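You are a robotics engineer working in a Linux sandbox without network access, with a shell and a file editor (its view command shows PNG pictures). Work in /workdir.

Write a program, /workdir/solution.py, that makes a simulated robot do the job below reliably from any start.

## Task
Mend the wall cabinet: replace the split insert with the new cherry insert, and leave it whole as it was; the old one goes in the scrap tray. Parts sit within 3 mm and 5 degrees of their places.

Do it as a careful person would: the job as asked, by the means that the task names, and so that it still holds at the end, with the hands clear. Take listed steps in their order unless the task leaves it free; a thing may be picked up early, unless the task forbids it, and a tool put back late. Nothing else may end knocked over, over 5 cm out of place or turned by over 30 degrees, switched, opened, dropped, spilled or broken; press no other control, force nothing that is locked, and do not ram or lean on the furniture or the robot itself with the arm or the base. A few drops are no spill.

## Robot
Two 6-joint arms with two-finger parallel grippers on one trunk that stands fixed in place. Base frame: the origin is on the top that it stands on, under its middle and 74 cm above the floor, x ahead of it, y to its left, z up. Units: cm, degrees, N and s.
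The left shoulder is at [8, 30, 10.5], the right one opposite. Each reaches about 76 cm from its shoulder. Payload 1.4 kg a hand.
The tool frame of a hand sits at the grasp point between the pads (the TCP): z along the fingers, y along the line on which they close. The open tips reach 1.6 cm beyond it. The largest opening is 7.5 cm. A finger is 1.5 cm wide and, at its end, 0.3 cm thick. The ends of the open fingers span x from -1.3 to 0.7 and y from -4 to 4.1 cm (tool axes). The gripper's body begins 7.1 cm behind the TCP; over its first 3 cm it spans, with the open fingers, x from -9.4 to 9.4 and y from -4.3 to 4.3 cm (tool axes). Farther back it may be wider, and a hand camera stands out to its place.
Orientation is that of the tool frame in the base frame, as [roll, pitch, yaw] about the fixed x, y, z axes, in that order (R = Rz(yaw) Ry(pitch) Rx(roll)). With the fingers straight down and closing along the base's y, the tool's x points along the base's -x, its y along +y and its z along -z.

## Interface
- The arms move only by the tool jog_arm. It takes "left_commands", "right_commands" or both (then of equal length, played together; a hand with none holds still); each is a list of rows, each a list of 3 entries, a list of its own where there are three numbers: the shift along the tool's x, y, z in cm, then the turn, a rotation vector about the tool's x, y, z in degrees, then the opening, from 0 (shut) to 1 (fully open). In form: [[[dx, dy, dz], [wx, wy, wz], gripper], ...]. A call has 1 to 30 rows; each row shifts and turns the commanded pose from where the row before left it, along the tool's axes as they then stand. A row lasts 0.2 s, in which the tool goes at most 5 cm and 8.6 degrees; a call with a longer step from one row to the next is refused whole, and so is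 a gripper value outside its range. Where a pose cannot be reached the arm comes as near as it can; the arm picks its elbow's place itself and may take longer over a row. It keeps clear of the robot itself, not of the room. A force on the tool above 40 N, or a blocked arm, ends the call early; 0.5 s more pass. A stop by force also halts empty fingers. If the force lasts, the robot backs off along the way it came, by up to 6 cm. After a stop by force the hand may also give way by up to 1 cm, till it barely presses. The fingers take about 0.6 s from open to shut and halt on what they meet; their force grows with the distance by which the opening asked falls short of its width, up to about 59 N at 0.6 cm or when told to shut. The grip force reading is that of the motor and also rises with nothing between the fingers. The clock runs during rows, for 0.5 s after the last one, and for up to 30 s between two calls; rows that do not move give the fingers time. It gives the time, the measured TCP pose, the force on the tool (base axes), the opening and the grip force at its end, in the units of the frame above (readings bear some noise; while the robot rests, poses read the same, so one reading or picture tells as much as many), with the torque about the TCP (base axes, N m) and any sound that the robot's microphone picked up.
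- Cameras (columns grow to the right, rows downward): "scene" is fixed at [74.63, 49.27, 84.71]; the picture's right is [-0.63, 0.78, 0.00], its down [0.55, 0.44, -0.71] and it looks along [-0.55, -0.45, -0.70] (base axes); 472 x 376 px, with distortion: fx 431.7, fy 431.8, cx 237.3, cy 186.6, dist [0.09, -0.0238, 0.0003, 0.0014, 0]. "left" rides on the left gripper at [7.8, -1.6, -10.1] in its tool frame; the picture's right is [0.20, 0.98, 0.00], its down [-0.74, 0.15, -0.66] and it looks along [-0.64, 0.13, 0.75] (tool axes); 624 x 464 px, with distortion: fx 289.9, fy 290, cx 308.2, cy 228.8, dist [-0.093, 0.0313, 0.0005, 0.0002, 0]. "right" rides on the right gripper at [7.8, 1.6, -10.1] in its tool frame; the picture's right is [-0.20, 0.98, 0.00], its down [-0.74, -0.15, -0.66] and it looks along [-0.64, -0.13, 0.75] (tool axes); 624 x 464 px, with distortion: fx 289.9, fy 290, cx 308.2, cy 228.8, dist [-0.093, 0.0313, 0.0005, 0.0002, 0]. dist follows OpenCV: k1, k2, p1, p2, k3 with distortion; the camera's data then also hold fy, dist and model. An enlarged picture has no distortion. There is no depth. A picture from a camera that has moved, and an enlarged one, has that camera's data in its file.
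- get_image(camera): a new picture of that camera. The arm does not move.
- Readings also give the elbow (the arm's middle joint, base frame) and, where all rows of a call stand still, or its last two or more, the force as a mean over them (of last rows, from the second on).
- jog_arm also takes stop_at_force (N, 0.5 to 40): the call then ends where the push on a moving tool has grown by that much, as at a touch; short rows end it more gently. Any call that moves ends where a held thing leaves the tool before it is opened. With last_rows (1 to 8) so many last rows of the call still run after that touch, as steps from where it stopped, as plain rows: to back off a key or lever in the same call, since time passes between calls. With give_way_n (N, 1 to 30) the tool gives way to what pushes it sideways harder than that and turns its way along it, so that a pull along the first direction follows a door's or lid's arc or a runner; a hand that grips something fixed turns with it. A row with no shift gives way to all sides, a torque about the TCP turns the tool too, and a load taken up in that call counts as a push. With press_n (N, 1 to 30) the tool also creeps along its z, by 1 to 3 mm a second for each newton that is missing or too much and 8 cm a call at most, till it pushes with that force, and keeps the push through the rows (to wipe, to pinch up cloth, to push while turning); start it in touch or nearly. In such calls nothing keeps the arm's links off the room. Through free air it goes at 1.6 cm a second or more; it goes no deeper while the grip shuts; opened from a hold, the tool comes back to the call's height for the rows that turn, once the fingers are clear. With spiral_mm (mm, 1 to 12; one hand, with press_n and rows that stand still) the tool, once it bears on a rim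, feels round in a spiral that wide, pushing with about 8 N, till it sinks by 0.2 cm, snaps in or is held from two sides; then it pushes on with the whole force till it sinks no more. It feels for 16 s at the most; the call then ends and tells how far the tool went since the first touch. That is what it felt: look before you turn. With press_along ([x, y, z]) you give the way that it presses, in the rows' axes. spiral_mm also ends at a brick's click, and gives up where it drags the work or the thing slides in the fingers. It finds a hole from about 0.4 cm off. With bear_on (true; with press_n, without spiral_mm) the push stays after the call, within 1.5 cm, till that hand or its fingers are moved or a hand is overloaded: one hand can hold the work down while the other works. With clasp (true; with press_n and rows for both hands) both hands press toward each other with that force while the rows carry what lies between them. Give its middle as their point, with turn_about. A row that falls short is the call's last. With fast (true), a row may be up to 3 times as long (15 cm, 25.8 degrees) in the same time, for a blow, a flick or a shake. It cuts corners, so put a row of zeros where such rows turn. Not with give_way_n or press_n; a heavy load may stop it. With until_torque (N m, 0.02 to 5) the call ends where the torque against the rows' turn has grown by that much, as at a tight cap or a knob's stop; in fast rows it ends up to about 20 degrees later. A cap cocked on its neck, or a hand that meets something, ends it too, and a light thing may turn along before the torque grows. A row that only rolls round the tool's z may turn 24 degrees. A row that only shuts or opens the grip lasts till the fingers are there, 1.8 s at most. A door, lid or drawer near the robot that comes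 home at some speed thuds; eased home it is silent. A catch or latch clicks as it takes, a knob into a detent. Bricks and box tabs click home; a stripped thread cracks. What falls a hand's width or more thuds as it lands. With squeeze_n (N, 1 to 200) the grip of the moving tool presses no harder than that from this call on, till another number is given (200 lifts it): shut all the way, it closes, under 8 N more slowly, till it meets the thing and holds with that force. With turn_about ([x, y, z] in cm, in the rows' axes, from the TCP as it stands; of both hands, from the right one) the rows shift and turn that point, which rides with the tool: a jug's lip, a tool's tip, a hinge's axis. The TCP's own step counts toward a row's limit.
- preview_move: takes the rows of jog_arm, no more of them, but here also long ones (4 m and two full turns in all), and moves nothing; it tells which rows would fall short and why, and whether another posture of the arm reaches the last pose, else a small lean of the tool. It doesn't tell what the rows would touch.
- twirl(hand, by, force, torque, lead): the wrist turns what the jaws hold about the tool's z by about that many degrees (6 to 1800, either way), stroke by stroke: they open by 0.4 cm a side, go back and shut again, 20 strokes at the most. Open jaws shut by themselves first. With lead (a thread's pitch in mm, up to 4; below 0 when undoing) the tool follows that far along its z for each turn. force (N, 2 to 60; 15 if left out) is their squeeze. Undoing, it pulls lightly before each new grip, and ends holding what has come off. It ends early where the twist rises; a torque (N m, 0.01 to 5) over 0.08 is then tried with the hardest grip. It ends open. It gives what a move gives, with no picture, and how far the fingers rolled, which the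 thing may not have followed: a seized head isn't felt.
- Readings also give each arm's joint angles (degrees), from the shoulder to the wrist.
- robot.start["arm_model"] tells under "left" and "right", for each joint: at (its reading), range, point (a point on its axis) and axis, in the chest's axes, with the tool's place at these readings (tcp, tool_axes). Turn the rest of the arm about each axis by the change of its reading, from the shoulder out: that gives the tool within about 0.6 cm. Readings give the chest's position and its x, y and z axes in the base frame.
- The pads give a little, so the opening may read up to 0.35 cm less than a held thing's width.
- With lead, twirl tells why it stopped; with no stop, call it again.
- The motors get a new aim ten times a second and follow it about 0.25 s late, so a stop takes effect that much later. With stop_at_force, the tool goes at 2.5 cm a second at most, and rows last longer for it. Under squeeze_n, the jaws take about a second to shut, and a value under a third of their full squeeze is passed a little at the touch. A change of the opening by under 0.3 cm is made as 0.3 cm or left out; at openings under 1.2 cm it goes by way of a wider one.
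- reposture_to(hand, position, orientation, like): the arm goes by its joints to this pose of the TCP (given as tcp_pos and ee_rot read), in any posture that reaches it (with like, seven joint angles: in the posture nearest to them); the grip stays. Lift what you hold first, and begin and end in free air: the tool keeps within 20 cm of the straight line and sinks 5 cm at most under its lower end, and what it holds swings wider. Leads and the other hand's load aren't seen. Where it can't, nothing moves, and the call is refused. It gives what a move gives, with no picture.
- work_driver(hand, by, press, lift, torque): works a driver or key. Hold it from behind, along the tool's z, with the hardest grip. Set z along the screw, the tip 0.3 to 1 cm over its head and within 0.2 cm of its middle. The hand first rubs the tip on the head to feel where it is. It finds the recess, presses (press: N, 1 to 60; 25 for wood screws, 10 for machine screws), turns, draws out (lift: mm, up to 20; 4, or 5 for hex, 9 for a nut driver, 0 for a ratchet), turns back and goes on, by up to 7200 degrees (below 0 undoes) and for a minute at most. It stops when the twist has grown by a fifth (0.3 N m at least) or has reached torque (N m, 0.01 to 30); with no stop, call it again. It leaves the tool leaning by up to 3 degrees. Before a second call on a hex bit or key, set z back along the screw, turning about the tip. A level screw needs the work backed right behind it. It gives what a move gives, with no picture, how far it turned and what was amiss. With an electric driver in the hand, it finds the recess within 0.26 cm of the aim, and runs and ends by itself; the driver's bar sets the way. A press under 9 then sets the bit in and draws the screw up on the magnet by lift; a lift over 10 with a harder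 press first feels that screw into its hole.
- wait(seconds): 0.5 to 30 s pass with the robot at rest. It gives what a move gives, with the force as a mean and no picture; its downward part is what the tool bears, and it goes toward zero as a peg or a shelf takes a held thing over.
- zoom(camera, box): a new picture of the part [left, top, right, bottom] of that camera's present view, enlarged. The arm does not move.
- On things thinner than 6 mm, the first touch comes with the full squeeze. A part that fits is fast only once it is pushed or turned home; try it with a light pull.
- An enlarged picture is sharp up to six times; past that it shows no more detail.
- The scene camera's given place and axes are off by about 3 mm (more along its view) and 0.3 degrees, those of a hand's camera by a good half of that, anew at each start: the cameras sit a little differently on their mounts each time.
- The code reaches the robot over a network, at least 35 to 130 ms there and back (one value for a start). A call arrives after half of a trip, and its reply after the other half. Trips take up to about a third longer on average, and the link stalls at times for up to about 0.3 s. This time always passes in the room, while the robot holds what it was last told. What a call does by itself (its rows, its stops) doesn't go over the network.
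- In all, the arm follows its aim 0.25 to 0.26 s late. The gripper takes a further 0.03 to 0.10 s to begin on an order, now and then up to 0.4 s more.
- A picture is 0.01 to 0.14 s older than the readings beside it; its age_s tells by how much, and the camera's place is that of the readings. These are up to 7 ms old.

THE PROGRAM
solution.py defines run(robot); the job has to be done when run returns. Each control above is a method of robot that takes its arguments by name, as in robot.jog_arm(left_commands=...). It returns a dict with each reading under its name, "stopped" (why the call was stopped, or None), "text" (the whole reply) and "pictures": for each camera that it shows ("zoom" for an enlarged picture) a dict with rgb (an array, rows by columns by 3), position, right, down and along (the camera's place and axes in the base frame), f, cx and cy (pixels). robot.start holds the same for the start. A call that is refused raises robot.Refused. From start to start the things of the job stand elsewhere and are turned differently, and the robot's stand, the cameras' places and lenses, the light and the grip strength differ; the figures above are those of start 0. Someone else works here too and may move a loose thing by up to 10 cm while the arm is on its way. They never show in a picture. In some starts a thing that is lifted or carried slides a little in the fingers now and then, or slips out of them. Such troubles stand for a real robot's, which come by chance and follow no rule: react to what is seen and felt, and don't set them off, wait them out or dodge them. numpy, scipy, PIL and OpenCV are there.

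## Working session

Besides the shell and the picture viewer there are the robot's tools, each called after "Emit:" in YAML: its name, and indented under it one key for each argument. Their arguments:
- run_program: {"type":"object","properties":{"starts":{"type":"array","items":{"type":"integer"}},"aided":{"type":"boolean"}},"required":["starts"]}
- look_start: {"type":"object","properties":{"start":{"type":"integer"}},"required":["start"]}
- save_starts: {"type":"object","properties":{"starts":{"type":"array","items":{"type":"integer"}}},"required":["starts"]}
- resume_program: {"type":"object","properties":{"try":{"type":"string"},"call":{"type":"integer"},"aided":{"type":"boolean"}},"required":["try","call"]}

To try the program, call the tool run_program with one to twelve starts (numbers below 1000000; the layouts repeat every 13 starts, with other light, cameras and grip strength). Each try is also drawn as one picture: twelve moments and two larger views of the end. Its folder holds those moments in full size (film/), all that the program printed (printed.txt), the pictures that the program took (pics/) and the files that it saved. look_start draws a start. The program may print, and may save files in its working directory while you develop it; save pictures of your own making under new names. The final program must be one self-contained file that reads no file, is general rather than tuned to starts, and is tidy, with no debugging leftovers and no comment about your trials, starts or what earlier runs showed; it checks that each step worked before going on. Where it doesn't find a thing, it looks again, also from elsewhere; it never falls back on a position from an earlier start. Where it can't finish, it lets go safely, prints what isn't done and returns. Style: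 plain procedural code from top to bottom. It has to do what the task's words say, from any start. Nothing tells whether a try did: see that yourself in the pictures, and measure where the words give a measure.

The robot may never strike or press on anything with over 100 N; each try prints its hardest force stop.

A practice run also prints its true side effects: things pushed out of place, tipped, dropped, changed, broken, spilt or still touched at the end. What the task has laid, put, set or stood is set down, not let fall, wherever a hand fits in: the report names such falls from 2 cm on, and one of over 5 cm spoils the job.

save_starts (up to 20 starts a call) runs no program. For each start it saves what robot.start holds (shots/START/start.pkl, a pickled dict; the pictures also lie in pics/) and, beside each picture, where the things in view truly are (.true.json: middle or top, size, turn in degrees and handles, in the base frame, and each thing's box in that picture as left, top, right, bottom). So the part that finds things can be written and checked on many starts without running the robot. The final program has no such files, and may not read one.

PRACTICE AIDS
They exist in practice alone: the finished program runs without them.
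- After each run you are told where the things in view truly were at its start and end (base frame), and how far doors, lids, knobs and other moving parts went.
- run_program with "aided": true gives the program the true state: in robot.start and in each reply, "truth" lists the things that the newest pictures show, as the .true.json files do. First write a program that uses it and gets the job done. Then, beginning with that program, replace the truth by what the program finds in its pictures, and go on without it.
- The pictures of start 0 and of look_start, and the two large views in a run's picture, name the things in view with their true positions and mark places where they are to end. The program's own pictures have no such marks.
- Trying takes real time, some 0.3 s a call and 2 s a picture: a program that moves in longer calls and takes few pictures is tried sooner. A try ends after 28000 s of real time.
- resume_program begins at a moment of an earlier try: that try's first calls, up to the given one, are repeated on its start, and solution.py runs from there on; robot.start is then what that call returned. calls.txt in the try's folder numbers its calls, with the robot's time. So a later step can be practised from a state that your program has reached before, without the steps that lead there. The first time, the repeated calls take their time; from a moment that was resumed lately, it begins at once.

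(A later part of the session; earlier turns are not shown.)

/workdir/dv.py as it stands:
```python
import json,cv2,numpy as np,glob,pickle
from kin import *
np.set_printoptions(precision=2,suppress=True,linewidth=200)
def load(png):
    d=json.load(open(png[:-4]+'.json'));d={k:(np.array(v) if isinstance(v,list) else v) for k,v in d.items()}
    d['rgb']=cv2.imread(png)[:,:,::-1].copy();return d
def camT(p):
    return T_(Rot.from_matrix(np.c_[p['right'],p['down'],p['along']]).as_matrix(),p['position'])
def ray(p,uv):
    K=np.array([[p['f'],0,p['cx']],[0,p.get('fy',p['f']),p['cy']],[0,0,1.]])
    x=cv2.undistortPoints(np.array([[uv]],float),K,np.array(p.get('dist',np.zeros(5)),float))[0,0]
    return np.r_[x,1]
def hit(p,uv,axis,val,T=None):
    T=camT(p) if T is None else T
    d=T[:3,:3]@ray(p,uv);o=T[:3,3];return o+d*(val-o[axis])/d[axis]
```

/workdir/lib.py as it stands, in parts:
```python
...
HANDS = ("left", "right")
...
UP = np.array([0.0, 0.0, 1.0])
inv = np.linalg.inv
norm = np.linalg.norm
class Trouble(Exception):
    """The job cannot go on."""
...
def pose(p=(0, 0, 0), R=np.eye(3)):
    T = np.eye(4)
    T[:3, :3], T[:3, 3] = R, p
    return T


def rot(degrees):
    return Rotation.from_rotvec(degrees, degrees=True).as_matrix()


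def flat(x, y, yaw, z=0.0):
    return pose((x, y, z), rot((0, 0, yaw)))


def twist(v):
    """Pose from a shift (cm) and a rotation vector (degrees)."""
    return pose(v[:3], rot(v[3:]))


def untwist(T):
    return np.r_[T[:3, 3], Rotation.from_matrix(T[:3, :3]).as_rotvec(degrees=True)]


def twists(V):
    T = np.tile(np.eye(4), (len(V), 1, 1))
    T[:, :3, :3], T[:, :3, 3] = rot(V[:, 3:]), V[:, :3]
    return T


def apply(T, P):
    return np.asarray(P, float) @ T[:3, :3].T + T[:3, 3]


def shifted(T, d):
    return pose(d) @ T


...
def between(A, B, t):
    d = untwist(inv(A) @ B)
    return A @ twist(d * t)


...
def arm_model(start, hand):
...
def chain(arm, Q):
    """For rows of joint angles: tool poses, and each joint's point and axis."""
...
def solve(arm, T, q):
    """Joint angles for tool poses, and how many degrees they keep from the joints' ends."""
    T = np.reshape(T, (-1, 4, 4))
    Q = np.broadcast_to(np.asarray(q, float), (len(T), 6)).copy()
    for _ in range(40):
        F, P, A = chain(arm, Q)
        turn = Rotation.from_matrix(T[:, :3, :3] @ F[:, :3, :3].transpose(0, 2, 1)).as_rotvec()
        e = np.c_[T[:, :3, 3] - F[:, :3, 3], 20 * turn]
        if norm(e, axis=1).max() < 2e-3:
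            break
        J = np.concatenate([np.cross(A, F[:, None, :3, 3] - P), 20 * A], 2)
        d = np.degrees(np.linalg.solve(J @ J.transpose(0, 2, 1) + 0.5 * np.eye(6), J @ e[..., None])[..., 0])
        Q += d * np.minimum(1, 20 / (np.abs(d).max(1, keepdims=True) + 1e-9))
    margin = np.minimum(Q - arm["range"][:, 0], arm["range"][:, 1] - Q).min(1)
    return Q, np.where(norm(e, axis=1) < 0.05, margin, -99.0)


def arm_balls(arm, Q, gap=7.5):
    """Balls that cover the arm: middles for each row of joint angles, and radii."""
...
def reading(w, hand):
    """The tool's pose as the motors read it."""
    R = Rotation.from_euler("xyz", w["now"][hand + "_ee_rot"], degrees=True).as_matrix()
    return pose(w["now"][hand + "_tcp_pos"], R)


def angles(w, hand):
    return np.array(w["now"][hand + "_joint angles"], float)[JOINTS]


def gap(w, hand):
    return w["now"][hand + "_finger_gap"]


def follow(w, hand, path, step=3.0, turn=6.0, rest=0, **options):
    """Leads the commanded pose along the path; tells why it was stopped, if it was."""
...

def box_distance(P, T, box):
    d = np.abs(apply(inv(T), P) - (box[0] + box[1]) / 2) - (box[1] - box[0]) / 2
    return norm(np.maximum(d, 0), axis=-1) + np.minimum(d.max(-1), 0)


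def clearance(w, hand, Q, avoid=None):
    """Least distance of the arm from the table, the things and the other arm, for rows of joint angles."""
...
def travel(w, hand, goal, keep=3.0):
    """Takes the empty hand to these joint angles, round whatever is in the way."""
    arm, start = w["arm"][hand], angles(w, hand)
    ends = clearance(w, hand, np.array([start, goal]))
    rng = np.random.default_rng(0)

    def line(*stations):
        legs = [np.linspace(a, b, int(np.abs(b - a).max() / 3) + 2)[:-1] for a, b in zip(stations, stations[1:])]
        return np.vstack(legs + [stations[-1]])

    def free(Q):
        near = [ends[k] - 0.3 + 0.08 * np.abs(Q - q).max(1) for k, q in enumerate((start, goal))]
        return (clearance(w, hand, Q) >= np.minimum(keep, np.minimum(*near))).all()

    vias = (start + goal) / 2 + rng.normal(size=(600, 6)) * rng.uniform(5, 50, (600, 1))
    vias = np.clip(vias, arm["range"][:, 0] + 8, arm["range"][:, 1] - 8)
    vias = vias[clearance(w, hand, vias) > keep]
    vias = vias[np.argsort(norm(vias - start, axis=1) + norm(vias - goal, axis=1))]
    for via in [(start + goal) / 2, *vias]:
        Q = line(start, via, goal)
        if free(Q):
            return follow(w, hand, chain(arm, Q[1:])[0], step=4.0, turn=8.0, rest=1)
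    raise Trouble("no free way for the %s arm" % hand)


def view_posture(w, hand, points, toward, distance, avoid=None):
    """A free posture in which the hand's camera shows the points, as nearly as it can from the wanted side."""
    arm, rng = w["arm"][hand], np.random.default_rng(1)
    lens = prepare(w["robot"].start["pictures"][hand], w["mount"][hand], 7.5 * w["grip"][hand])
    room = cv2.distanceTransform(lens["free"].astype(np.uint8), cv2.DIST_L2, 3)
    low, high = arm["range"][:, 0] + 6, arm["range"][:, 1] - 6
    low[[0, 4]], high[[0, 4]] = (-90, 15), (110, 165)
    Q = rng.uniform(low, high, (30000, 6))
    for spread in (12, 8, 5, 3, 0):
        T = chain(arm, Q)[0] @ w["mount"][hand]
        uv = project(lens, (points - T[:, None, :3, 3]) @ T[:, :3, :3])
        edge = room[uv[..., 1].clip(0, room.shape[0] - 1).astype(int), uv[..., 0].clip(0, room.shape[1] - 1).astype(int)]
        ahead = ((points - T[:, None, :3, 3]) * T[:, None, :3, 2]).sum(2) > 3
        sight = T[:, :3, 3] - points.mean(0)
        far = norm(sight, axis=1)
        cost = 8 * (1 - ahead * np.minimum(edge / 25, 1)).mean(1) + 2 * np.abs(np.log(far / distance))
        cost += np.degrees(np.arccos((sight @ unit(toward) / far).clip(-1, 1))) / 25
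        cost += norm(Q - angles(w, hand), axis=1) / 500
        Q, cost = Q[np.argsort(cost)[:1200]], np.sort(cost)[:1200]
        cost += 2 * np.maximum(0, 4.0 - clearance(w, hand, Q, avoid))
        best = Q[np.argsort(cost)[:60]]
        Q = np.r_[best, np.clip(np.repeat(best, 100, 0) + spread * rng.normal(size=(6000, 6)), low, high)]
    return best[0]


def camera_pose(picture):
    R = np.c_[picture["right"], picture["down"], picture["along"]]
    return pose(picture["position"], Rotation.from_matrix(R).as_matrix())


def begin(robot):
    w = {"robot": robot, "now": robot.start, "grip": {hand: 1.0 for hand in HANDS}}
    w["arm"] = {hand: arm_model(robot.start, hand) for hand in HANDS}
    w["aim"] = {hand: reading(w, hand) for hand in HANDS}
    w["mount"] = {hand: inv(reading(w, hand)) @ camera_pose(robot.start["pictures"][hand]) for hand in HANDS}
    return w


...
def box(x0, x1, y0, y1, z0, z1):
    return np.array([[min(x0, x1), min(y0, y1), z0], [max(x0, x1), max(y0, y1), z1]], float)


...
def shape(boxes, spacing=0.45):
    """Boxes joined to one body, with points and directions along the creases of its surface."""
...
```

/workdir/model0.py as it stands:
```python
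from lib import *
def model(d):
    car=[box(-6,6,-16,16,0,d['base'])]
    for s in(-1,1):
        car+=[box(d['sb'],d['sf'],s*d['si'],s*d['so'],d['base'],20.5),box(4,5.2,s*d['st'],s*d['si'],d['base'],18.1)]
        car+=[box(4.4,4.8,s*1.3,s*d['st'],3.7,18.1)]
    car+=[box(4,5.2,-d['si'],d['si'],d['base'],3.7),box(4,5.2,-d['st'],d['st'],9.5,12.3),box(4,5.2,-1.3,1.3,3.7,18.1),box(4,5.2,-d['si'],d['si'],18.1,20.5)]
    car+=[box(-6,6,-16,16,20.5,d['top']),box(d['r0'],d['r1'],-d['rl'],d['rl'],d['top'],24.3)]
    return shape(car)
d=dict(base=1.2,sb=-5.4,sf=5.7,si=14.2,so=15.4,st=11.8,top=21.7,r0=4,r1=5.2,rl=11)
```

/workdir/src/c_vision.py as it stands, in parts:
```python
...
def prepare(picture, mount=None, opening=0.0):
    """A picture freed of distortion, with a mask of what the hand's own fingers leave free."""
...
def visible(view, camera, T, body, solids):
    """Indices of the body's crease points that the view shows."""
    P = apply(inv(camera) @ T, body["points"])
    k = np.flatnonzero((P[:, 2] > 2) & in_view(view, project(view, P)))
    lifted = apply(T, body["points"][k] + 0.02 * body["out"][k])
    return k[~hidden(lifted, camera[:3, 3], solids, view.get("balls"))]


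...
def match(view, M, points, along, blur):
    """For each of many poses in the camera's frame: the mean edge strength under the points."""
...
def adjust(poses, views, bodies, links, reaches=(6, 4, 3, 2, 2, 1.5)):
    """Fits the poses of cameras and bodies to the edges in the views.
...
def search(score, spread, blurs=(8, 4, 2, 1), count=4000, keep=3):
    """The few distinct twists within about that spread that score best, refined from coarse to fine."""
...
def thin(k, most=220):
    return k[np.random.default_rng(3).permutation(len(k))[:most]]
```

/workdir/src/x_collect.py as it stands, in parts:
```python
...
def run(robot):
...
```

View /workdir/v/a.png

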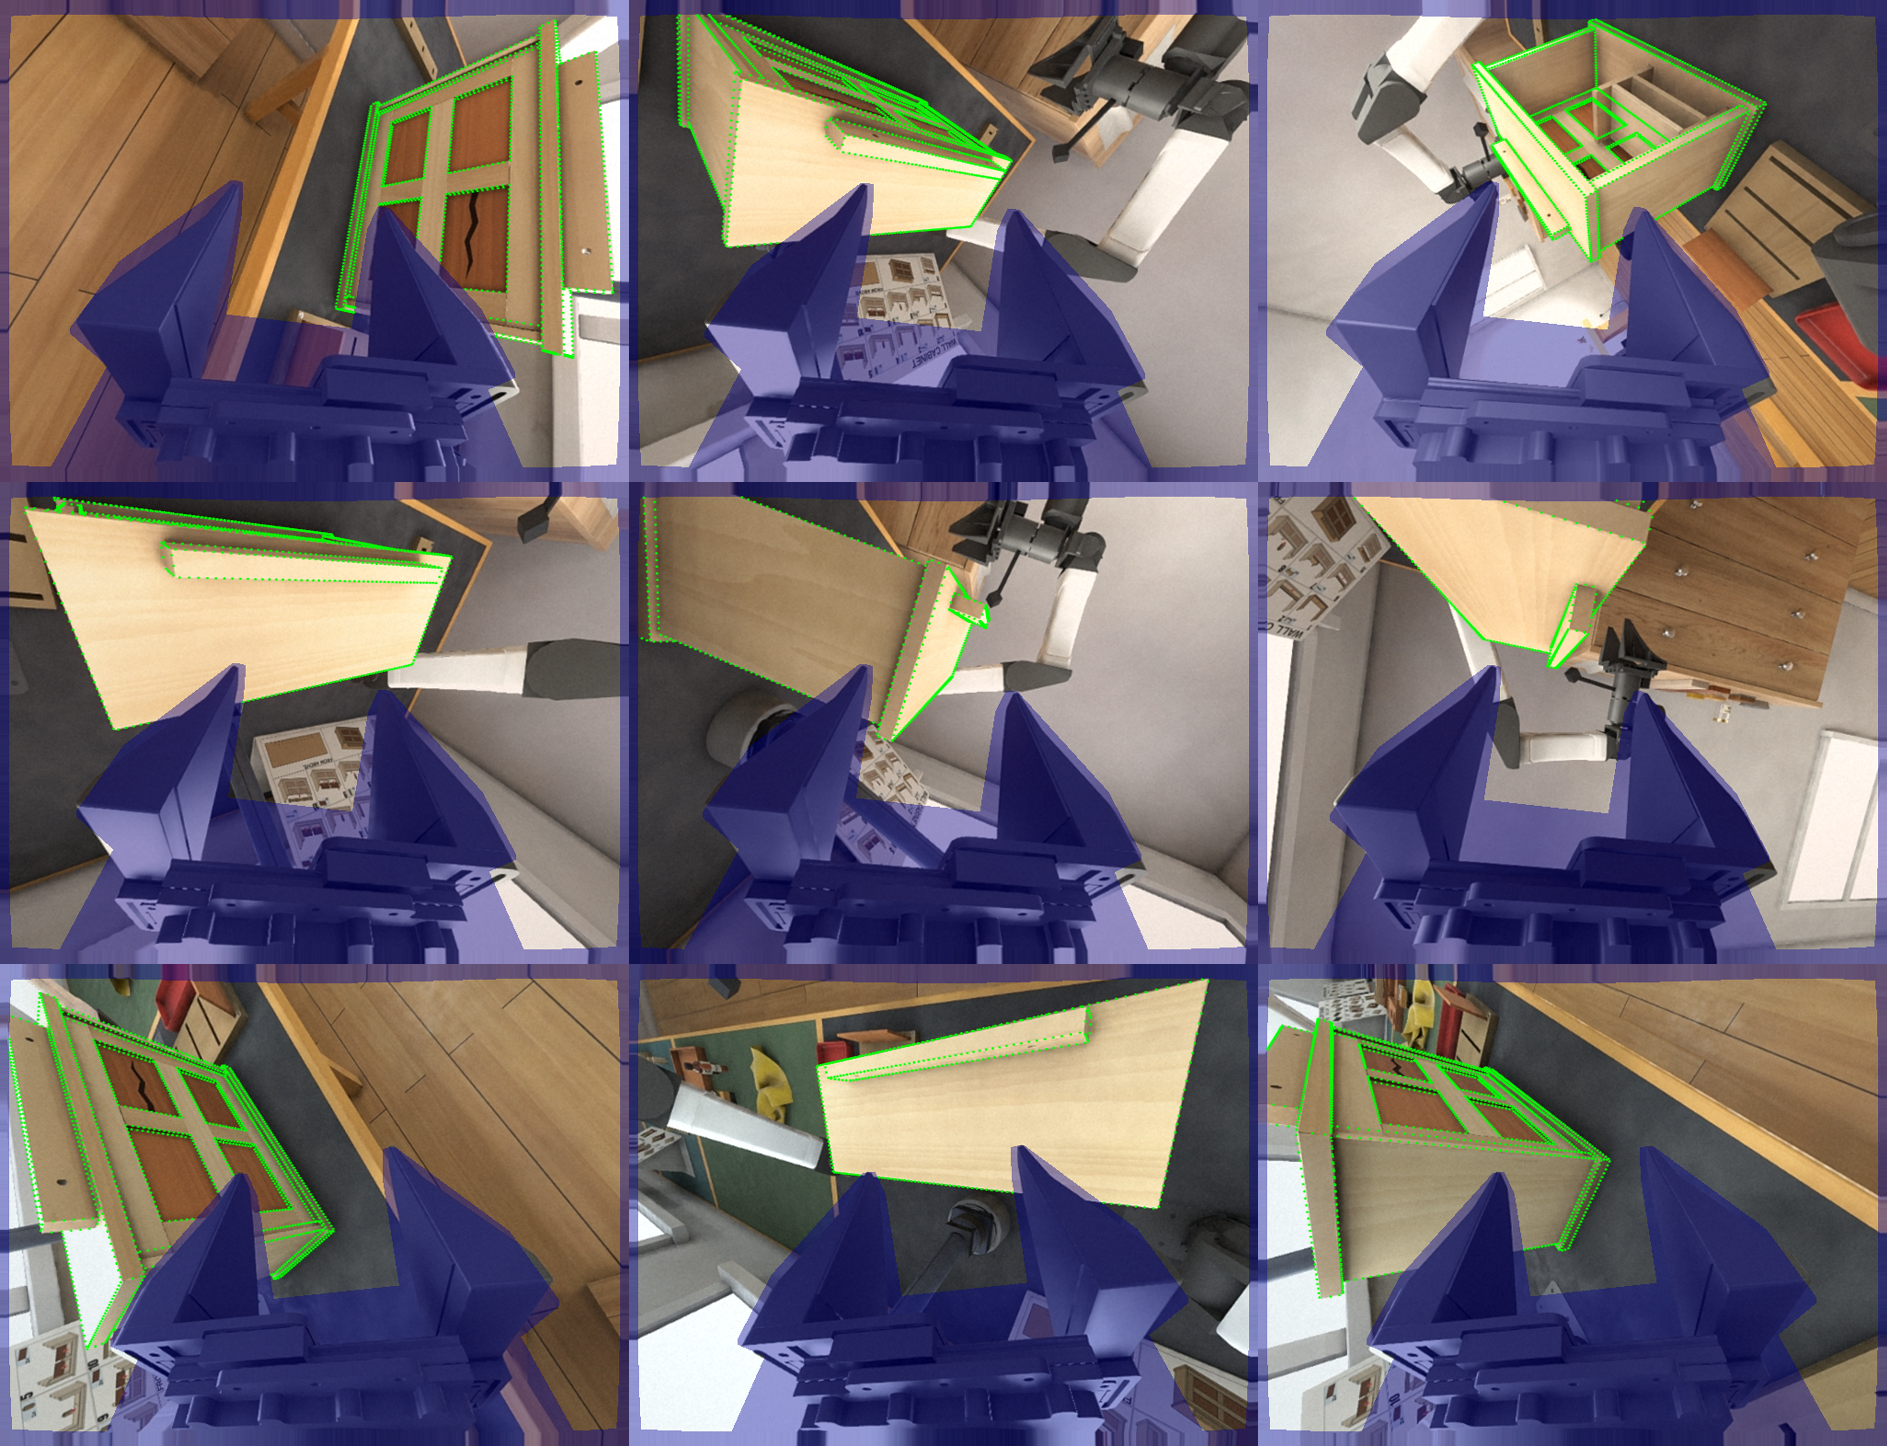

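```bash
cd /workdir && cat > /tmp/b.py <<'E'
import sys;sys.path.insert(0,'/workdir')
import dv,pickle
from lib import *
from scipy.optimize import least_squares
def grav(arm,q):
    T,P,A=chain(arm,q);T,P,A=T[0],P[0],A[0]
    ms=[(1.2,(P[1]+P[2])/2,2),(1.0,(P[2]+P[3])/2,3),(.45,(P[3]+P[4])/2,4),(.35,P[5],5),(.7,apply(T,(-4,0,-8)),6)]
    return np.array([sum(m*np.cross(c-P[j],(0,0,-.0981))@A[j] for m,c,k in ms if j<k) for j in range(6)])
for run in('005_start0','005_start8'):
  st,C,res=pickle.load(open(f'/tmp/{run}.pkl','rb'))
  for hand in HANDS:
    arm=arm_model(st,hand);R=[r for r in res if r['hand']==hand and r['fit']>.52 and (run[-1]=='0' or r['i']<26)]
    G=[grav(arm,r['q']) for r in R]
    for mode in('off','off+base','off+base+mount','all'):
      def errs(x):
        E=[]
        for r,g in zip(R,G):
            dq=x[:6]+(x[18:24]*g if mode=='all' else 0)
            D=twist(x[6:12]*(mode!='off'))@chain(arm,r['q']+dq)[0][0]@twist(x[12:18]*(mode in('off+base+mount','all')))@inv(chain(arm,r['q'])[0][0])
            E.append(untwist(inv(D@r['cam0'])@r['cam']))
        return np.array(E)
      pri=np.array([4]*6+[.2,.2,.2,.4,.4,.5]+[.15]*3+[.2]*3+[.5]*6)
      def f(x):
        return np.r_[np.concatenate([np.linalg.solve(np.linalg.cholesky(r['cov']+np.diag([.04]*3+[.1]*3)**2),e) for r,e in zip(R,errs(x))]),x/pri]
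      x=least_squares(f,np.zeros(24),loss='soft_l1').x
      print(run,hand,mode,len(R),'rms',np.sqrt((errs(x)**2).mean(0)),'off',x[:6])
    print('   base',x[6:12],'mount',x[12:18],'comp',x[18:])
E
python3 /tmp/b.py
```

```text
005_start0 left off 17 rms [0.14 0.2  0.22 0.36 0.28 0.52] off [0.16 0.15 0.66 0.28 0.46 0.45]
005_start0 left off+base 17 rms [0.08 0.07 0.09 0.2  0.21 0.31] off [-0.51  0.64 -0.54  1.19 -0.06  0.52]
005_start0 left off+base+mount 17 rms [0.07 0.07 0.1  0.18 0.19 0.25] off [-0.52  0.66 -0.55  1.25 -0.06  0.53]
005_start0 left all 17 rms [0.06 0.07 0.08 0.14 0.14 0.15] off [-0.67  0.13  0.21  0.35 -0.18  0.57]
   base [ 0.17  0.1  -0.32  0.2  -0.97 -0.49] mount [-0.06 -0.    0.14 -0.21 -0.12 -0.  ] comp [0.   0.1  0.03 0.5  0.24 0.11]
005_start0 right off 12 rms [0.14 0.32 0.19 0.31 0.29 0.39] off [-0.14 -0.13  0.23 -0.08  0.4   1.02]
005_start0 right off+base 12 rms [0.1  0.15 0.12 0.22 0.28 0.33] off [ 0.26  0.57 -0.73  0.35  0.44  1.28]
005_start0 right off+base+mount 12 rms [0.08 0.1  0.12 0.2  0.18 0.27] off [ 0.11  0.55 -1.51  1.02  0.44  1.4 ]
005_start0 right all 12 rms [0.07 0.1  0.13 0.17 0.15 0.26] off [-0.14  0.29 -0.66  0.72  0.27  1.4 ]
   base [ 0.01  0.   -0.6  -0.17 -0.71  0.04] mount [-0.15 -0.13 -0.    0.33  0.05  0.02] comp [ 0.    0.07 -0.1   0.21  0.49 -0.07]
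005_start8 left off 14 rms [0.34 0.35 0.21 0.58 0.84 0.76] off [ 1.02  0.2   0.65 -0.67  1.79 -2.06]
005_start8 left off+base 14 rms [0.15 0.09 0.08 0.11 0.21 0.21] off [-0.82  0.34 -0.98  2.31  2.14 -3.39]
005_start8 left off+base+mount 14 rms [0.11 0.08 0.06 0.08 0.2  0.18] off [-0.95  0.45 -1.62  2.69  2.08 -3.1 ]
005_start8 left all 14 rms [0.1  0.07 0.07 0.09 0.17 0.13] off [-1.1   0.17 -1.74  2.32  1.97 -3.  ]
   base [ 0.14 -0.36 -1.13  0.31 -0.95 -1.27] mount [-0.09  0.14  0.17 -0.11  0.19 -0.01] comp [-0.    0.04  0.16 -0.1   0.02 -0.  ]
005_start8 right off 7 rms [0.62 0.73 0.5  0.91 0.92 2.04] off [ 0.52 -1.65  2.   -3.49 -1.14 -4.74]
005_start8 right off+base 7 rms [0.19 0.93 0.34 0.78 0.87 2.34] off [ 0.87 -0.33  2.33 -4.78 -1.36 -4.34]
005_start8 right off+base+mount 7 rms [0.21 0.88 0.34 0.8  0.86 2.32] off [ 0.71 -0.74  3.21 -5.19 -1.32 -4.33]
005_start8 right all 7 rms [0.21 0.72 0.4  0.71 0.61 2.05] off [-0.01 -2.92  1.59 -7.93 -1.8  -3.96]
   base [ 0.16 -0.04  0.06 -1.26 -1.59  0.62] mount [ 0.04  0.15 -1.15 -0.19 -0.04 -0.02] comp [-0.    0.18  1.03  1.11 -1.4  -0.05]
```

```bash
cd /workdir && cat > /tmp/c.py <<'E'
import sys;sys.path.insert(0,'/workdir')
import dv,pickle
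from model0 import *
from scipy.optimize import least_squares
exec(open('/tmp/b.py').read().split("for run in")[0].split('least_squares\n')[1])
B={'cab':model(d)};b=B['cab']
def fk(arm,x,q,g):
    a=dict(arm);p=arm['point'].copy();T=arm['tool'].copy()
    for j,s in((2,x[24:27]),(3,x[27:30]),(4,x[30:33])): p[j:]+=s;T[:3,3]+=s
    a['point']=p;a['tool']=T;Bs=pose(arm['point'][0]*(1,1,0))
    return Bs@twist(x[6:12])@inv(Bs)@chain(a,q+x[:6]+x[18:24]*g)[0][0]@twist(x[12:18])
for run in('005_start0','005_start8'):
  st,C,res=pickle.load(open(f'/tmp/{run}.pkl','rb'));L=pickle.load(open(f'runs/{run}/log.pkl','rb'))['log']
  for hand in HANDS:
    arm=arm_model(st,hand);R=[r for r in res if r['hand']==hand and (run[-1]=='0' or r['i']<26)]
    for r in R:r['g']=grav(arm,r['q']);r['m']=inv(chain(arm,r['q'])[0][0])@r['cam0']
    pri=np.array([4]*6+[.3,.3,.3,.4,.4,.5]+[.15]*3+[.2]*3+[.5]*6+[.3]*9)
    errs=lambda x,R:np.array([untwist(inv(fk(arm,x,r['q'],r['g'])@r['m'])@r['cam']) for r in R])
    def fit(R):
        return least_squares(lambda x:np.r_[np.concatenate([np.linalg.solve(np.linalg.cholesky(r['cov']+np.diag([.04]*3+[.1]*3)**2),e) for r,e in zip(R,errs(x,R))]),x/pri],np.zeros(33),loss='soft_l1').x
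    x=fit([r for r in R if r['fit']>.52 and r['i']!=24 or run[-1]=='0'])
    for r in R:
        e=L[r['i']];cam=fk(arm,x,r['q'],r['g'])@r['m'];v=prepare(e['pic'],inv(e['T'])@r['cam0'],7.5);v['camera']='h'
        k=thin(visible(v,cam,C,b,[(C,b['boxes'])]));sp=np.array([.4,.4,.4,1,1,1]);Z=[]
        for y in search(lambda V,bl:match(v,inv(cam@twists(V))@C,b['points'][k],b['along'][k],bl),sp):
            P,cov,sup=adjust({'cab':C,'h':cam@twist(y)},[v],B,[(None,'cab',C,[1e-3]*6),(None,'h',cam,sp)]);Z.append((sup[0,'cab'][1],P,cov))
        r['fit'],P,cov=max(Z,key=lambda z:z[0]);r['cam']=P['h'];r['cov']=cov['h','h']
    x=fit(R);print(run,hand,'rms',np.sqrt((errs(x,R)**2).mean(0)),'off',x[:6],'\n   base',x[6:12],'mount',x[12:18],'comp',x[18:24],'\n   links',x[24:])
    if run[-1]=='8' and hand=='right':
        for r,e in zip(R,errs(x,R)):print(r['i'],r['q'].round(),e,round(r['fit'],2))
  pickle.dump((st,C,res),open(f'/tmp/{run}b.pkl','wb'))
E
python3 /tmp/c.py
```

```text
005_start0 left rms [0.05 0.06 0.07 0.13 0.12 0.11] off [-0.11  0.3  -0.53  0.67 -0.19  0.68] 
   base [ 0.53  0.04 -0.01  0.18 -1.06  0.  ] mount [-0.04 -0.01  0.07 -0.21 -0.13 -0.  ] comp [0.   0.11 0.07 0.6  0.29 0.11] 
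   links [ 0.03 -0.01  0.05 -0.24 -0.01  0.01  0.06 -0.01 -0.36]
005_start0 right rms [0.07 0.07 0.1  0.12 0.15 0.22] off [-0.09  0.31 -0.74  0.83  0.33  1.36] 
   base [-0.01 -0.06 -0.54 -0.25 -0.64 -0.  ] mount [-0.16 -0.14  0.02  0.35  0.07  0.02] comp [-0.    0.04 -0.1   0.08  0.32 -0.07] 
   links [ 0.05  0.01  0.07  0.    0.01  0.02  0.04  0.01 -0.02]
005_start8 left rms [0.1  0.06 0.07 0.09 0.15 0.13] off [ 0.28  0.59 -1.23  0.99  2.   -2.89] 
   base [ 0.88 -0.22 -0.71  0.39 -0.96 -0.  ] mount [-0.01  0.14  0.18 -0.13  0.23 -0.01] comp [ 0.    0.01  0.26 -0.23 -0.1   0.01] 
   links [ 0.12 -0.05  0.25 -0.1  -0.04  0.02 -0.14 -0.04  0.02]
005_start8 right rms [0.46 0.45 0.45 1.21 1.36 1.84] off [-0.5  -2.53 -2.12 -6.53 -2.53 -5.41] 
   base [ 0.14 -0.37  1.23 -1.07 -1.51 -0.01] mount [ 0.12 -0.03 -0.26 -0.34 -0.06 -0.  ] comp [ 0.    0.1   1.72  0.36  0.06 -0.13] 
   links [ 0.03  0.08  0.08  0.11  0.08 -0.01  0.16  0.08 -0.03]
15 [  13.   -2.   94.   81.   47. -106.] [-0.01  0.11 -0.2  -0.02 -0.12 -0.05] 0.71
16 [ 94. -63. 110.  84. 106. -82.] [-0.96  0.45 -0.48 -0.01 -3.48 -1.99] 0.22
17 [ 97. -62. 109.  81. 112. -82.] [-0.87  0.3  -0.15  0.12 -1.4  -1.36] 0.22
18 [ 88. -59. 107.  81. 105. -80.] [-0.48 -0.35 -0.36  0.23  0.43 -3.31] 0.21
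19 [ 80. -40.  91.  81.  94.  60.] [ 0.02  0.06  0.02 -1.81 -1.84  0.71] 0.66
20 [ 85. -51.  92.  83.  98.  64.] [ 0.09  0.84  0.93  0.71 -0.61  3.6 ] 0.63
21 [ 74. -25.  82.  81.  98.  75.] [-0.19 -0.05 -0.29 -0.07 -0.18 -0.78] 0.72
22 [ 80. -22.  82.  82. 104. -80.] [0.14 0.01 0.24 0.27 0.52 0.14] 0.68
23 [  12.    7.   98.   82.   40. -112.] [-0.15 -0.08  0.02 -0.11  0.28  0.13] 0.69
24 [107. -82. 124.  84. 120. -35.] [ 0.19 -1.03 -0.49  1.97  0.18  2.54] 0.34
25 [ 90. -72. 117.  82. 109. -48.] [ 0.52 -0.08  0.74 -2.9   1.38  0.32] 0.42
```

```bash
cd /workdir && python3 - <<'E'
s=open('src/a_base.py').read()
s=s.replace('''    margin = np.minimum(Q - arm["range"][:, 0], arm["range"][:, 1] - Q).min(1)
    return Q, np.where(norm(e, axis=1) < 0.05, margin, -99.0)
''','''    return Q, np.where(norm(e, axis=1) < 0.05, leeway(arm, Q), -99.0)


def leeway(arm, Q):
    """Degrees left to the joints' ends, or to the postures in which two joints work alike."""
    _, P, A = chain(arm, Q)
    out = ((P[:, 3] - P[:, 0]) * np.cross(A[:, 1], UP)).sum(1)
    ends = np.minimum(Q - arm["range"][:, 0], arm["range"][:, 1] - Q).min(1)
    return np.min([ends, 3 * (out - 5), 72 - np.abs(Q[:, 4] - 90), Q[:, 2] - 22], axis=0)


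ARM_SPREAD = np.array([1.5, 1.5, 2, 3, 3, 3.5] + [0.5, 0.4, 0.6, 0.5, 1.0, 0.3] + [0.15] * 3 + [0.25] * 3 + [0.2] * 6)


def bent(arm, x):
    """The arm with errors in its joints' zeros, its foot, its hand and its links."""
    point, tool = arm["point"].copy(), arm["tool"] @ twist(x[12:18])
    for joint, d in ((2, x[18:21]), (3, x[21:24])):
        point[joint:] += d
        tool[:3, 3] += d
    foot = pose(arm["point"][0] * (1, 1, 0))
    B = foot @ twist(x[6:12]) @ inv(foot)
    return dict(arm, at=arm["at"] - x[:6], point=apply(B, point), axis=arm["axis"] @ B[:3, :3].T, tool=B @ tool)


def untwists(T):
    return np.c_[T[:, :3, 3], Rotation.from_matrix(T[:, :3, :3]).as_rotvec(degrees=True)]


def sensitivity(arm, x, Q, M):
    """Poses of frames that ride at M on the hand, and how they twist with each of the arm's errors."""
    T = chain(bent(arm, x), Q)[0] @ M
    J = [untwists(inv(T) @ chain(bent(arm, x + 0.01 * e), Q)[0] @ M) / 0.01 for e in np.eye(len(x))]
    return T, np.stack(J, 2)


def calibrate(arm, x, sightings):
    """The arm's errors, and their covariance, from sightings (joint angles, mount, camera pose, covariance)."""
    Q, M, seen, C = (np.array(column) for column in zip(*sightings))
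    age = np.arange(len(Q))[::-1, None, None]
    root = inv(np.linalg.cholesky(C + np.diag([0.03] * 3 + [0.08] * 3) ** 2 * (1 + 2 * np.minimum(age, 12))))
    for step in range(4):
        T, J = sensitivity(arm, x, Q, M)
        r, J = (root @ untwists(inv(T) @ seen)[..., None])[..., 0], root @ J
        trust = 1 / np.sqrt(1 + (r ** 2).sum(1) / 25) if step else np.ones(len(Q))
        H = np.einsum("n,nki,nkj->ij", trust, J, J) + np.diag(ARM_SPREAD ** -2.0)
        x = x + np.linalg.solve(H, np.einsum("n,nki,nk->i", trust, J, r) - x / ARM_SPREAD ** 2)
    return x, inv(H)
''')
open('src/a_base.py','w').write(s)
s=open('src/b_motion.py').read()
s=s.replace('''def gap(w, hand):''','''def tool(w, hand):
    """The tool's pose with the arm's known errors allowed for."""
    q = angles(w, hand)
    return chain(w["arm"][hand], q)[0][0] @ inv(chain(w["ideal"][hand], q)[0][0]) @ reading(w, hand)


def gap(w, hand):''')
s=s.replace('''        return (clearance(w, hand, Q) >= np.minimum(keep, np.minimum(*near))).all()''','''        return leeway(arm, Q).min() > min(2, leeway(arm, Q[[0, -1]]).min() - 1) and (
            clearance(w, hand, Q) >= np.minimum(keep, np.minimum(*near))).all()''')
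s=s.replace('follow(w, hand, chain(arm, Q[1:])[0], step=4.0, turn=8.0, rest=1)','follow(w, hand, chain(w["ideal"][hand], Q[1:])[0], step=4.0, turn=8.0, rest=1)')
s=s.replace('''        cost += norm(Q - angles(w, hand), axis=1) / 500
''','''        cost += norm(Q - angles(w, hand), axis=1) / 500 + np.maximum(0, 5 - leeway(arm, Q))
''')
s=s.replace('''def box_distance''','''def glide(w, hand, goals, step=2.0, turn=5.0, rest=1, **options):
    """Moves the tool in straight lines through these poses."""
    start, path = tool(w, hand), []
    for A, B in zip([start] + goals, goals):
        d = untwist(inv(A) @ B)
        count = int(np.ceil(max(norm(d[:3]) / step, norm(d[3:]) / turn, 1)))
        path += [between(A, B, (k + 1) / count) for k in range(count)]
    Q, margin = solve(w["arm"][hand], np.array([start] + path), angles(w, hand))
    if margin.min() < -3:
        raise Trouble("the %s arm cannot reach that far" % hand)
    ideal = chain(w["ideal"][hand], Q)[0]
    lag = inv(ideal[0]) @ w["aim"][hand]
    return follow(w, hand, ideal[1:] @ lag, step * 1.2, turn * 1.2, rest, **options)


def settle(w, hand, goal, near=0.1, tries=3):
    """Corrects the command until the tool, which sags and sticks, has come to this pose."""
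    for _ in range(tries):
        d = untwist(inv(tool(w, hand)) @ goal)
        if norm(d[:3]) < near and norm(d[3:]) < 4 * near:
            break
        follow(w, hand, [w["aim"][hand] @ twist(0.8 * d)], rest=1)


def set_grip(w, hand, opening, **options):
    w["grip"][hand] = float(np.clip(opening / 7.5, 0, 1))
    return follow(w, hand, [], rest=2, **options)


def box_distance''')
s=s.replace('''    w["arm"] = {hand: arm_model(robot.start, hand) for hand in HANDS}
''','''    w["ideal"] = {hand: arm_model(robot.start, hand) for hand in HANDS}
    w["arm"] = dict(w["ideal"])
    w["errors"] = {hand: (0 * ARM_SPREAD, np.diag(ARM_SPREAD ** 2)) for hand in HANDS}
    w["sightings"] = {hand: [] for hand in HANDS}
    w["scene"] = (camera_pose(robot.start["pictures"]["scene"]), np.diag([0.3, 0.3, 0.5, 0.3, 0.3, 0.3]) ** 2)
    w["things"] = {}
''')
open('src/b_motion.py','w').write(s)
E
cat > src/d_world.py <<'E'


# ---------------------------------------------------------------- the things and where they are

def pairs(x0, x1, y0, y1, z0, z1):
    return [box(x0, x1, s * y0, s * y1, z0, z1) for s in (-1, 1)]


# The carcass's frame lies on the table under its middle: x toward the panelled side, y along it, z up.
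SHAPES = {
    "carcass": shape([box(-6, 6, -16, 16, 0, 1.2), *pairs(-5.4, 5.7, 14.2, 15.4, 1.2, 20.5),
                      *pairs(4, 5.2, 11.8, 14.2, 1.2, 18.1), box(4, 5.2, -1.3, 1.3, 1.2, 18.1),
                      box(4, 5.2, -14.2, 14.2, 1.2, 3.7), box(4, 5.2, -11.8, 11.8, 9.5, 12.3),
                      box(4.4, 4.8, -11.8, 11.8, 3.7, 9.5)]),
    "board": shape([box(-6, 6, -16, 16, 0, 1.2), box(4, 5.2, -11, 11, 1.2, 3.8)]),
    "rail": shape([box(-0.6, 0.6, -14.6, 14.6, 0, 3)]),
    "insert": shape([box(-0.2, 0.2, -5.75, 5.75, 0, 6.9)]),
}
SEATS = {"board": pose((0, 0, 20.5)), "rail": pose((4.6, 0, 18.1)),
         "old": pose((4.6, 6.55, 11.7)), "sound": pose((4.6, -6.55, 11.7))}
SEATED = np.array([0.03, 0.03, 0.02, 0.1, 0.1, 0.1])
STILL = np.array([0.03, 0.03, 0.005, 0.01, 0.01, 0.1])
NUDGED = np.array([0.3, 0.3, 0.005, 0.01, 0.01, 1.0])
HAND_PLAY = np.array([0.08, 0.08, 0.08, 0.2, 0.2, 0.2])


def note(w, name, on, T, spread, kind=None):
    """Keeps in mind that a thing lies at T on another, in a hand, or on the table (None), within that spread."""
    kind = kind or w["things"][name]["kind"]
    w["things"][name] = {"on": on, "at": T, "spread": np.array(spread, float), "kind": kind}


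def place_of(w, name):
    if name in HANDS:
        return tool(w, name)
    thing = w["things"][name]
    return thing["at"] if thing["on"] is None else place_of(w, thing["on"]) @ thing["at"]


def take(w, camera, around=None):
    """A view of this camera; an enlarged one if points are given that it should hold."""
    mount = w["mount"].get(camera)
    if around is None:
        picture = call(w, "get_image", camera=camera)["pictures"][camera]
    else:
        lens = w["robot"].start["pictures"][camera]
        T = w["scene"][0] if camera == "scene" else tool(w, camera) @ mount
        K = np.array([[lens["f"], 0, lens["cx"]], [0, lens["fy"], lens["cy"]], [0, 0, 1]])
        P = apply(inv(T), around)
        uv = cv2.projectPoints(P, np.zeros(3), np.zeros(3), K, np.array(lens["dist"], float))[0][:, 0]
        size = np.array(lens["rgb"].shape[1::-1])
        low, high = (uv.min(0) - 4).clip(0, size - 40), (uv.max(0) + 4).clip(40, size)
        picture = call(w, "zoom", camera=camera, box=[int(v) for v in (*low, *high)])["pictures"]["zoom"]
    view = prepare(picture, mount, gap(w, camera) if camera in HANDS else 0)
    balls = [arm_balls(w["arm"][hand], angles(w, hand), gap(w, hand)) for hand in HANDS if hand != camera]
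    view["balls"] = (np.vstack([b[0][0] for b in balls]), np.concatenate([b[1] for b in balls]))
    view["camera"] = camera
    return view


def sure(thing):
    return thing["spread"][:3].max() < 0.11 and thing["spread"][3:].max() < 0.6


def interpret(w, views):
    """Fits all cameras and things to the views: the doubtful ones are sought first."""
    things = w["things"]
    bodies = {name: SHAPES[thing["kind"]] for name, thing in things.items()}
    links, spreads = [], {}
    poses = {name: place_of(w, name) for name in things}
    for hand in HANDS:
        poses[hand] = tool(w, hand) @ w["mount"][hand]
        J = sensitivity(w["ideal"][hand], w["errors"][hand][0], angles(w, hand), w["mount"][hand])[1][0]
        spreads[hand] = J @ w["errors"][hand][1] @ J.T + np.diag(HAND_PLAY ** 2)
    poses["scene"], spreads["scene"] = w["scene"]
    links += [(None, camera, poses[camera], spread) for camera, spread in spreads.items()]
    for name, thing in things.items():
        seen_from = inv(w["mount"][thing["on"]]) if thing["on"] in HANDS else np.eye(4)
        links.append((thing["on"], name, seen_from @ thing["at"], thing["spread"]))

    def riders(name):
        return [name] + [n for child, thing in things.items() if thing["on"] == name for n in riders(child)]

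    def moved(poses, name, v):
        D = poses[name] @ twist(v) @ inv(poses[name])
        return {n: D @ T if n in riders(name) else T for n, T in poses.items()}

    def options(poses, name, spread, unknown):
        """The likeliest twists of one camera or thing, with what rides on it, against all that is known."""
        solids = [(poses[n], body["boxes"]) for n, body in bodies.items()]
        group, jobs = riders(name), []
        for view in views:
            carried = view["camera"] in group
            names = [n for n in bodies if (n in group) != carried and (n in group or n not in unknown)]
            if names and view["camera"] not in unknown:
                shown = [(inv(poses[name]) @ poses[n], bodies[n], visible(view, poses[view["camera"]], poses[n], bodies[n], solids))
                         for n in names]
                P = np.vstack([apply(T, body["points"][k]) for T, body, k in shown])
                D = np.vstack([body["along"][k] @ T[:3, :3].T for T, body, k in shown])
                k = thin(np.arange(len(P)))
                if len(k) > 8:
                    jobs.append((view, inv(poses[view["camera"]]) @ poses[name], P[k], D[k], carried))
        if not jobs:
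            return [np.zeros(6)]

        def score(V, blur):
            return sum(len(P) * match(view, M @ (inv(twists(V)) if carried else twists(V)), P, D, blur)
                       for view, M, P, D, carried in jobs) / sum(len(job[2]) for job in jobs)

        sizes = spread if np.ndim(spread) == 1 else np.sqrt(np.diag(spread))
        pixels = 12 * sizes[:3].max() + 4 * sizes[3:].max()
        blurs = [b for b in (8, 4, 2, 1) if b < max(pixels / 2, 3)]
        return search(score, 1.3 * spread if np.ndim(spread) == 1 else 1.7 * spread, blurs, int(np.clip(12 * pixels ** 2, 500, 12000)))

    cameras = [view["camera"] for view in views]
    doubtful = [(name, things[name]["spread"]) for name in things if not sure(things[name]) and name == "carcass"]
    doubtful += [(hand, spreads[hand]) for hand in HANDS if hand in cameras]
    doubtful += [(name, things[name]["spread"]) for name in things if not sure(things[name]) and name != "carcass"]
    guesses, unknown = [poses], {name for name, _ in doubtful}
    for name, spread in doubtful:
        unknown.discard(name)
        first, *others = options(guesses[0], name, spread, unknown)
        guesses = [moved(g, name, first) for g in guesses] + [moved(guesses[0], name, v) for v in others[:1]]
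    fits = [adjust(guess, views, bodies, links, (4, 3, 2)) for guess in guesses]
    best = max(fits, key=lambda fit: sum(count * share for count, share in fit[2].values()) / (1e-9 + sum(count for count, _ in fit[2].values())))
    return (*adjust(best[0], views, bodies, links, (2, 1.5, 1.5)), spreads)


def tally(support, views, names, camera=None):
    """How many points of these things were in view, and the share of them that fit."""
    rows = [v for (number, name), v in support.items() if name in names and camera in (None, views[number]["camera"])]
    count = sum(n for n, _ in rows)
    return count, sum(n * share for n, share in rows) / max(count, 1e-9)


def learn(w, views):
    """Takes from the views where the things are and how the arms are bent."""
    poses, C, support, spreads = interpret(w, views)
    things = w["things"]
    fixed = [name for name, thing in things.items() if thing["on"] not in HANDS]
    for hand in HANDS:
        count, share = tally(support, views, fixed, hand)
        if count > 40 and share > 0.42:
            gain, axes = np.linalg.eigh(inv(C[hand, hand]) - inv(spreads[hand]))
            q = angles(w, hand)
            rides = inv(chain(w["ideal"][hand], q)[0][0]) @ reading(w, hand) @ w["mount"][hand]
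            w["sightings"][hand].append((q, rides, poses[hand], axes / gain.clip(0.01) @ axes.T))
            w["errors"][hand] = calibrate(w["ideal"][hand], w["errors"][hand][0], w["sightings"][hand][-40:])
            w["arm"][hand] = bent(w["ideal"][hand], w["errors"][hand][0])
    if tally(support, views, fixed, "scene")[1] > 0.42:
        w["scene"] = (poses["scene"], C["scene", "scene"] + np.diag([0.005] * 6) ** 2)
    for name, thing in things.items():
        count, share = tally(support, views, [name])
        thing["seen"] = (count, share)
        if count > 15 and share > 0.3:
            on = thing["on"]
            base = np.eye(4) if on is None else poses[on] @ inv(w["mount"][on]) if on in HANDS else poses[on]
            thing["at"] = inv(base) @ poses[name]
    w["last"] = poses
    return poses, support


def cabinet_points(w, low=0.0, high=25.0):
    return apply(place_of(w, "carcass"), [(x, y, z) for x in (-6, 6) for y in (-16, 0, 16) for z in (low, high)])


def look(w, *cameras):
    views = [take(w, c, cabinet_points(w, 6, 27) if c == "scene" else None) for c in cameras]
    return learn(w, views)


def obstacles(w):
    found = [(place_of(w, name), b) for name, thing in w["things"].items() if thing["on"] not in HANDS
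             for b in SHAPES[thing["kind"]]["boxes"]]
    return found + [(pose(), b) for b in (box(10, 36, 14, 48, 0, 8), box(-8, 2, -4, 4, 0, 80), box(-40, -6, -65, -8, 0, 32),
                                          box(38, 100, -120, -42, -70, 17))]


def grip_pose(T, hand, point, tilt):
    """The tool closing across a part's faces at this point of it, leaning along the part away from the hand's side."""
    return T @ pose(point, rot((0, 0, -90 if hand == "left" else 90)) @ rot((0, 180 - tilt, 0)))
E
cat > src/z_dev.py <<'E'


# ---- dev hooks
import pickle, time, builtins
np.set_printoptions(precision=2, suppress=True, linewidth=200)
_learn = learn
_N = [0]
def _truth(w, name):
    return [t for t in w.get("truth", []) if t["name"] == name]
def learn(w, views):
    _N[0] += 1
    keep = {k: v for k, v in w.items() if k != "robot"}
    keep["now"] = {k: v for k, v in w["now"].items() if k != "pictures"}
    slim = [{k: v for k, v in view.items() if k != "tone"} for view in views]
    for v in slim: v["rgb"] = cv2.imencode(".png", v["rgb"])[1]; v["free"] = cv2.imencode(".png", v["free"].astype(np.uint8))[1]
    blob = pickle.dumps((keep, slim))
    before = {h: tool(w, h) for h in HANDS}
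    t0 = time.process_time()
    out = _learn(w, views)
    poses, support = out[:2]
    pickle.dump((blob, poses), open("look%03d.pkl" % _N[0], "wb"))
    txt = "look%03d t=%.0f c%d %.1fs" % (_N[0], w["now"]["t"], _C[0], time.process_time() - t0)
    for i, v in enumerate(views):
        txt += " | " + v["camera"][0] + " " + " ".join("%s:%d/%.2f" % (n[:3], c, s) for (k, n), (c, s) in support.items() if k == i and c > 8)
        if v["camera"] in HANDS: txt += " d%s" % np.round(untwist(inv(before[v["camera"]]) @ poses[v["camera"]] @ inv(w["mount"][v["camera"]])), 1)
    print(txt)
    return out
_call = call
_C = [0]
def call(w, name, **args):
    _C[0] += 1
    r = _call(w, name, **args)
    if "truth" in r: w["truth"] = r["truth"]
    if r.get("stopped"): print("   STOP c%d" % _C[0], r["stopped"])
    for k in r:
        if "sound" in k or "heard" in k: print("   SOUND c%d" % _C[0], k, r[k])
    return r
def state(w, hand, tag=""):
    C = place_of(w, "carcass")
    print("  ", tag, "c%d" % _C[0], hand, "tcp", apply(inv(C), tool(w, hand)[:3, 3]), "lag", reading(w, hand)[:3, 3] - w["aim"][hand][:3, 3],
          untwist(inv(w["aim"][hand]) @ reading(w, hand))[3:], "F", w["now"][hand + "_contact_force"], "gap", gap(w, hand), "q", angles(w, hand).round())
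E
cat > src/x_open.py <<'E'

def view_from(w, hand, az, el, d, pts=None):
    C=place_of(w,'carcass');s=w['arm'][hand]['side'];a=np.radians(az*s);e=np.radians(el)
    q=view_posture(w,hand,cabinet_points(w,8,22) if pts is None else apply(C,pts),C[:3,:3]@np.array([np.cos(a)*np.cos(e),np.sin(a)*np.cos(e),np.sin(e)]),d)
    travel(w,hand,q)
def run(robot):
    w=begin(robot)
    t=[t for t in robot.start['truth'] if t['name']=='wall cabinet carcass'][0]
    note(w,'carcass',None,flat(*t['centre'][:2],t['yaw']-90),STILL,'carcass')
    for n in SEATS: note(w,n,'carcass',SEATS[n],SEATED,n if n in SHAPES else 'insert')
    for az,el,d in((30,20,35),(80,40,35),(110,25,35)):
        for hand in HANDS: view_from(w,hand,az,el,d)
        look(w,'left','right','scene')
    view_from(w,'left',45,15,32);look(w,'left')
    h='right';B=place_of(w,'board')
    set_grip(w,h,4)
    pre=grip_pose(B,h,(4.6,0,6.5),42)
    Q,m=solve(w['arm'][h],pre,angles(w,h));print(m);travel(w,h,Q[0]);settle(w,h,pre);look(w,h,'left','scene')
    G=grip_pose(place_of(w,'board'),h,(4.6,0,2.85),42);glide(w,h,[G]);settle(w,h,G);look(w,h,'left','scene');state(w,h,'at')
    set_grip(w,h,0);state(w,h,'shut');look(w,h,'left','scene')
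    note(w,'board',h,inv(tool(w,h))@place_of(w,'board'),[.1,.1,.1,.5,.5,.5])
    for k in range(8):
        follow(w,h,[shifted(w['aim'][h],(0,0,.5))],rest=2);state(w,h,'lift');print([(t['centre'],t['yaw'],t['tilt']) for t in _truth(w,'cabinet top board')+_truth(w,'wall cabinet carcass')])
    look(w,h,'left','scene')
    take(w,'scene',cabinet_points(w,16,27)[[0,1,6,7]]);take(w,'scene',cabinet_points(w,16,27)[[4,5,10,11]]);take(w,'left',cabinet_points(w,16,27)[[4,5,10,11]])
E
cat > mk.sh <<'E'
#!/bin/sh
cd /workdir; cat src/[a-h]_*.py > lib.py; cat lib.py "$@" > solution.py; python3 -c "import solution"
E
chmod +x mk.sh; ./mk.sh src/z_dev.py src/x_open.py
```

```text
(no output)
```

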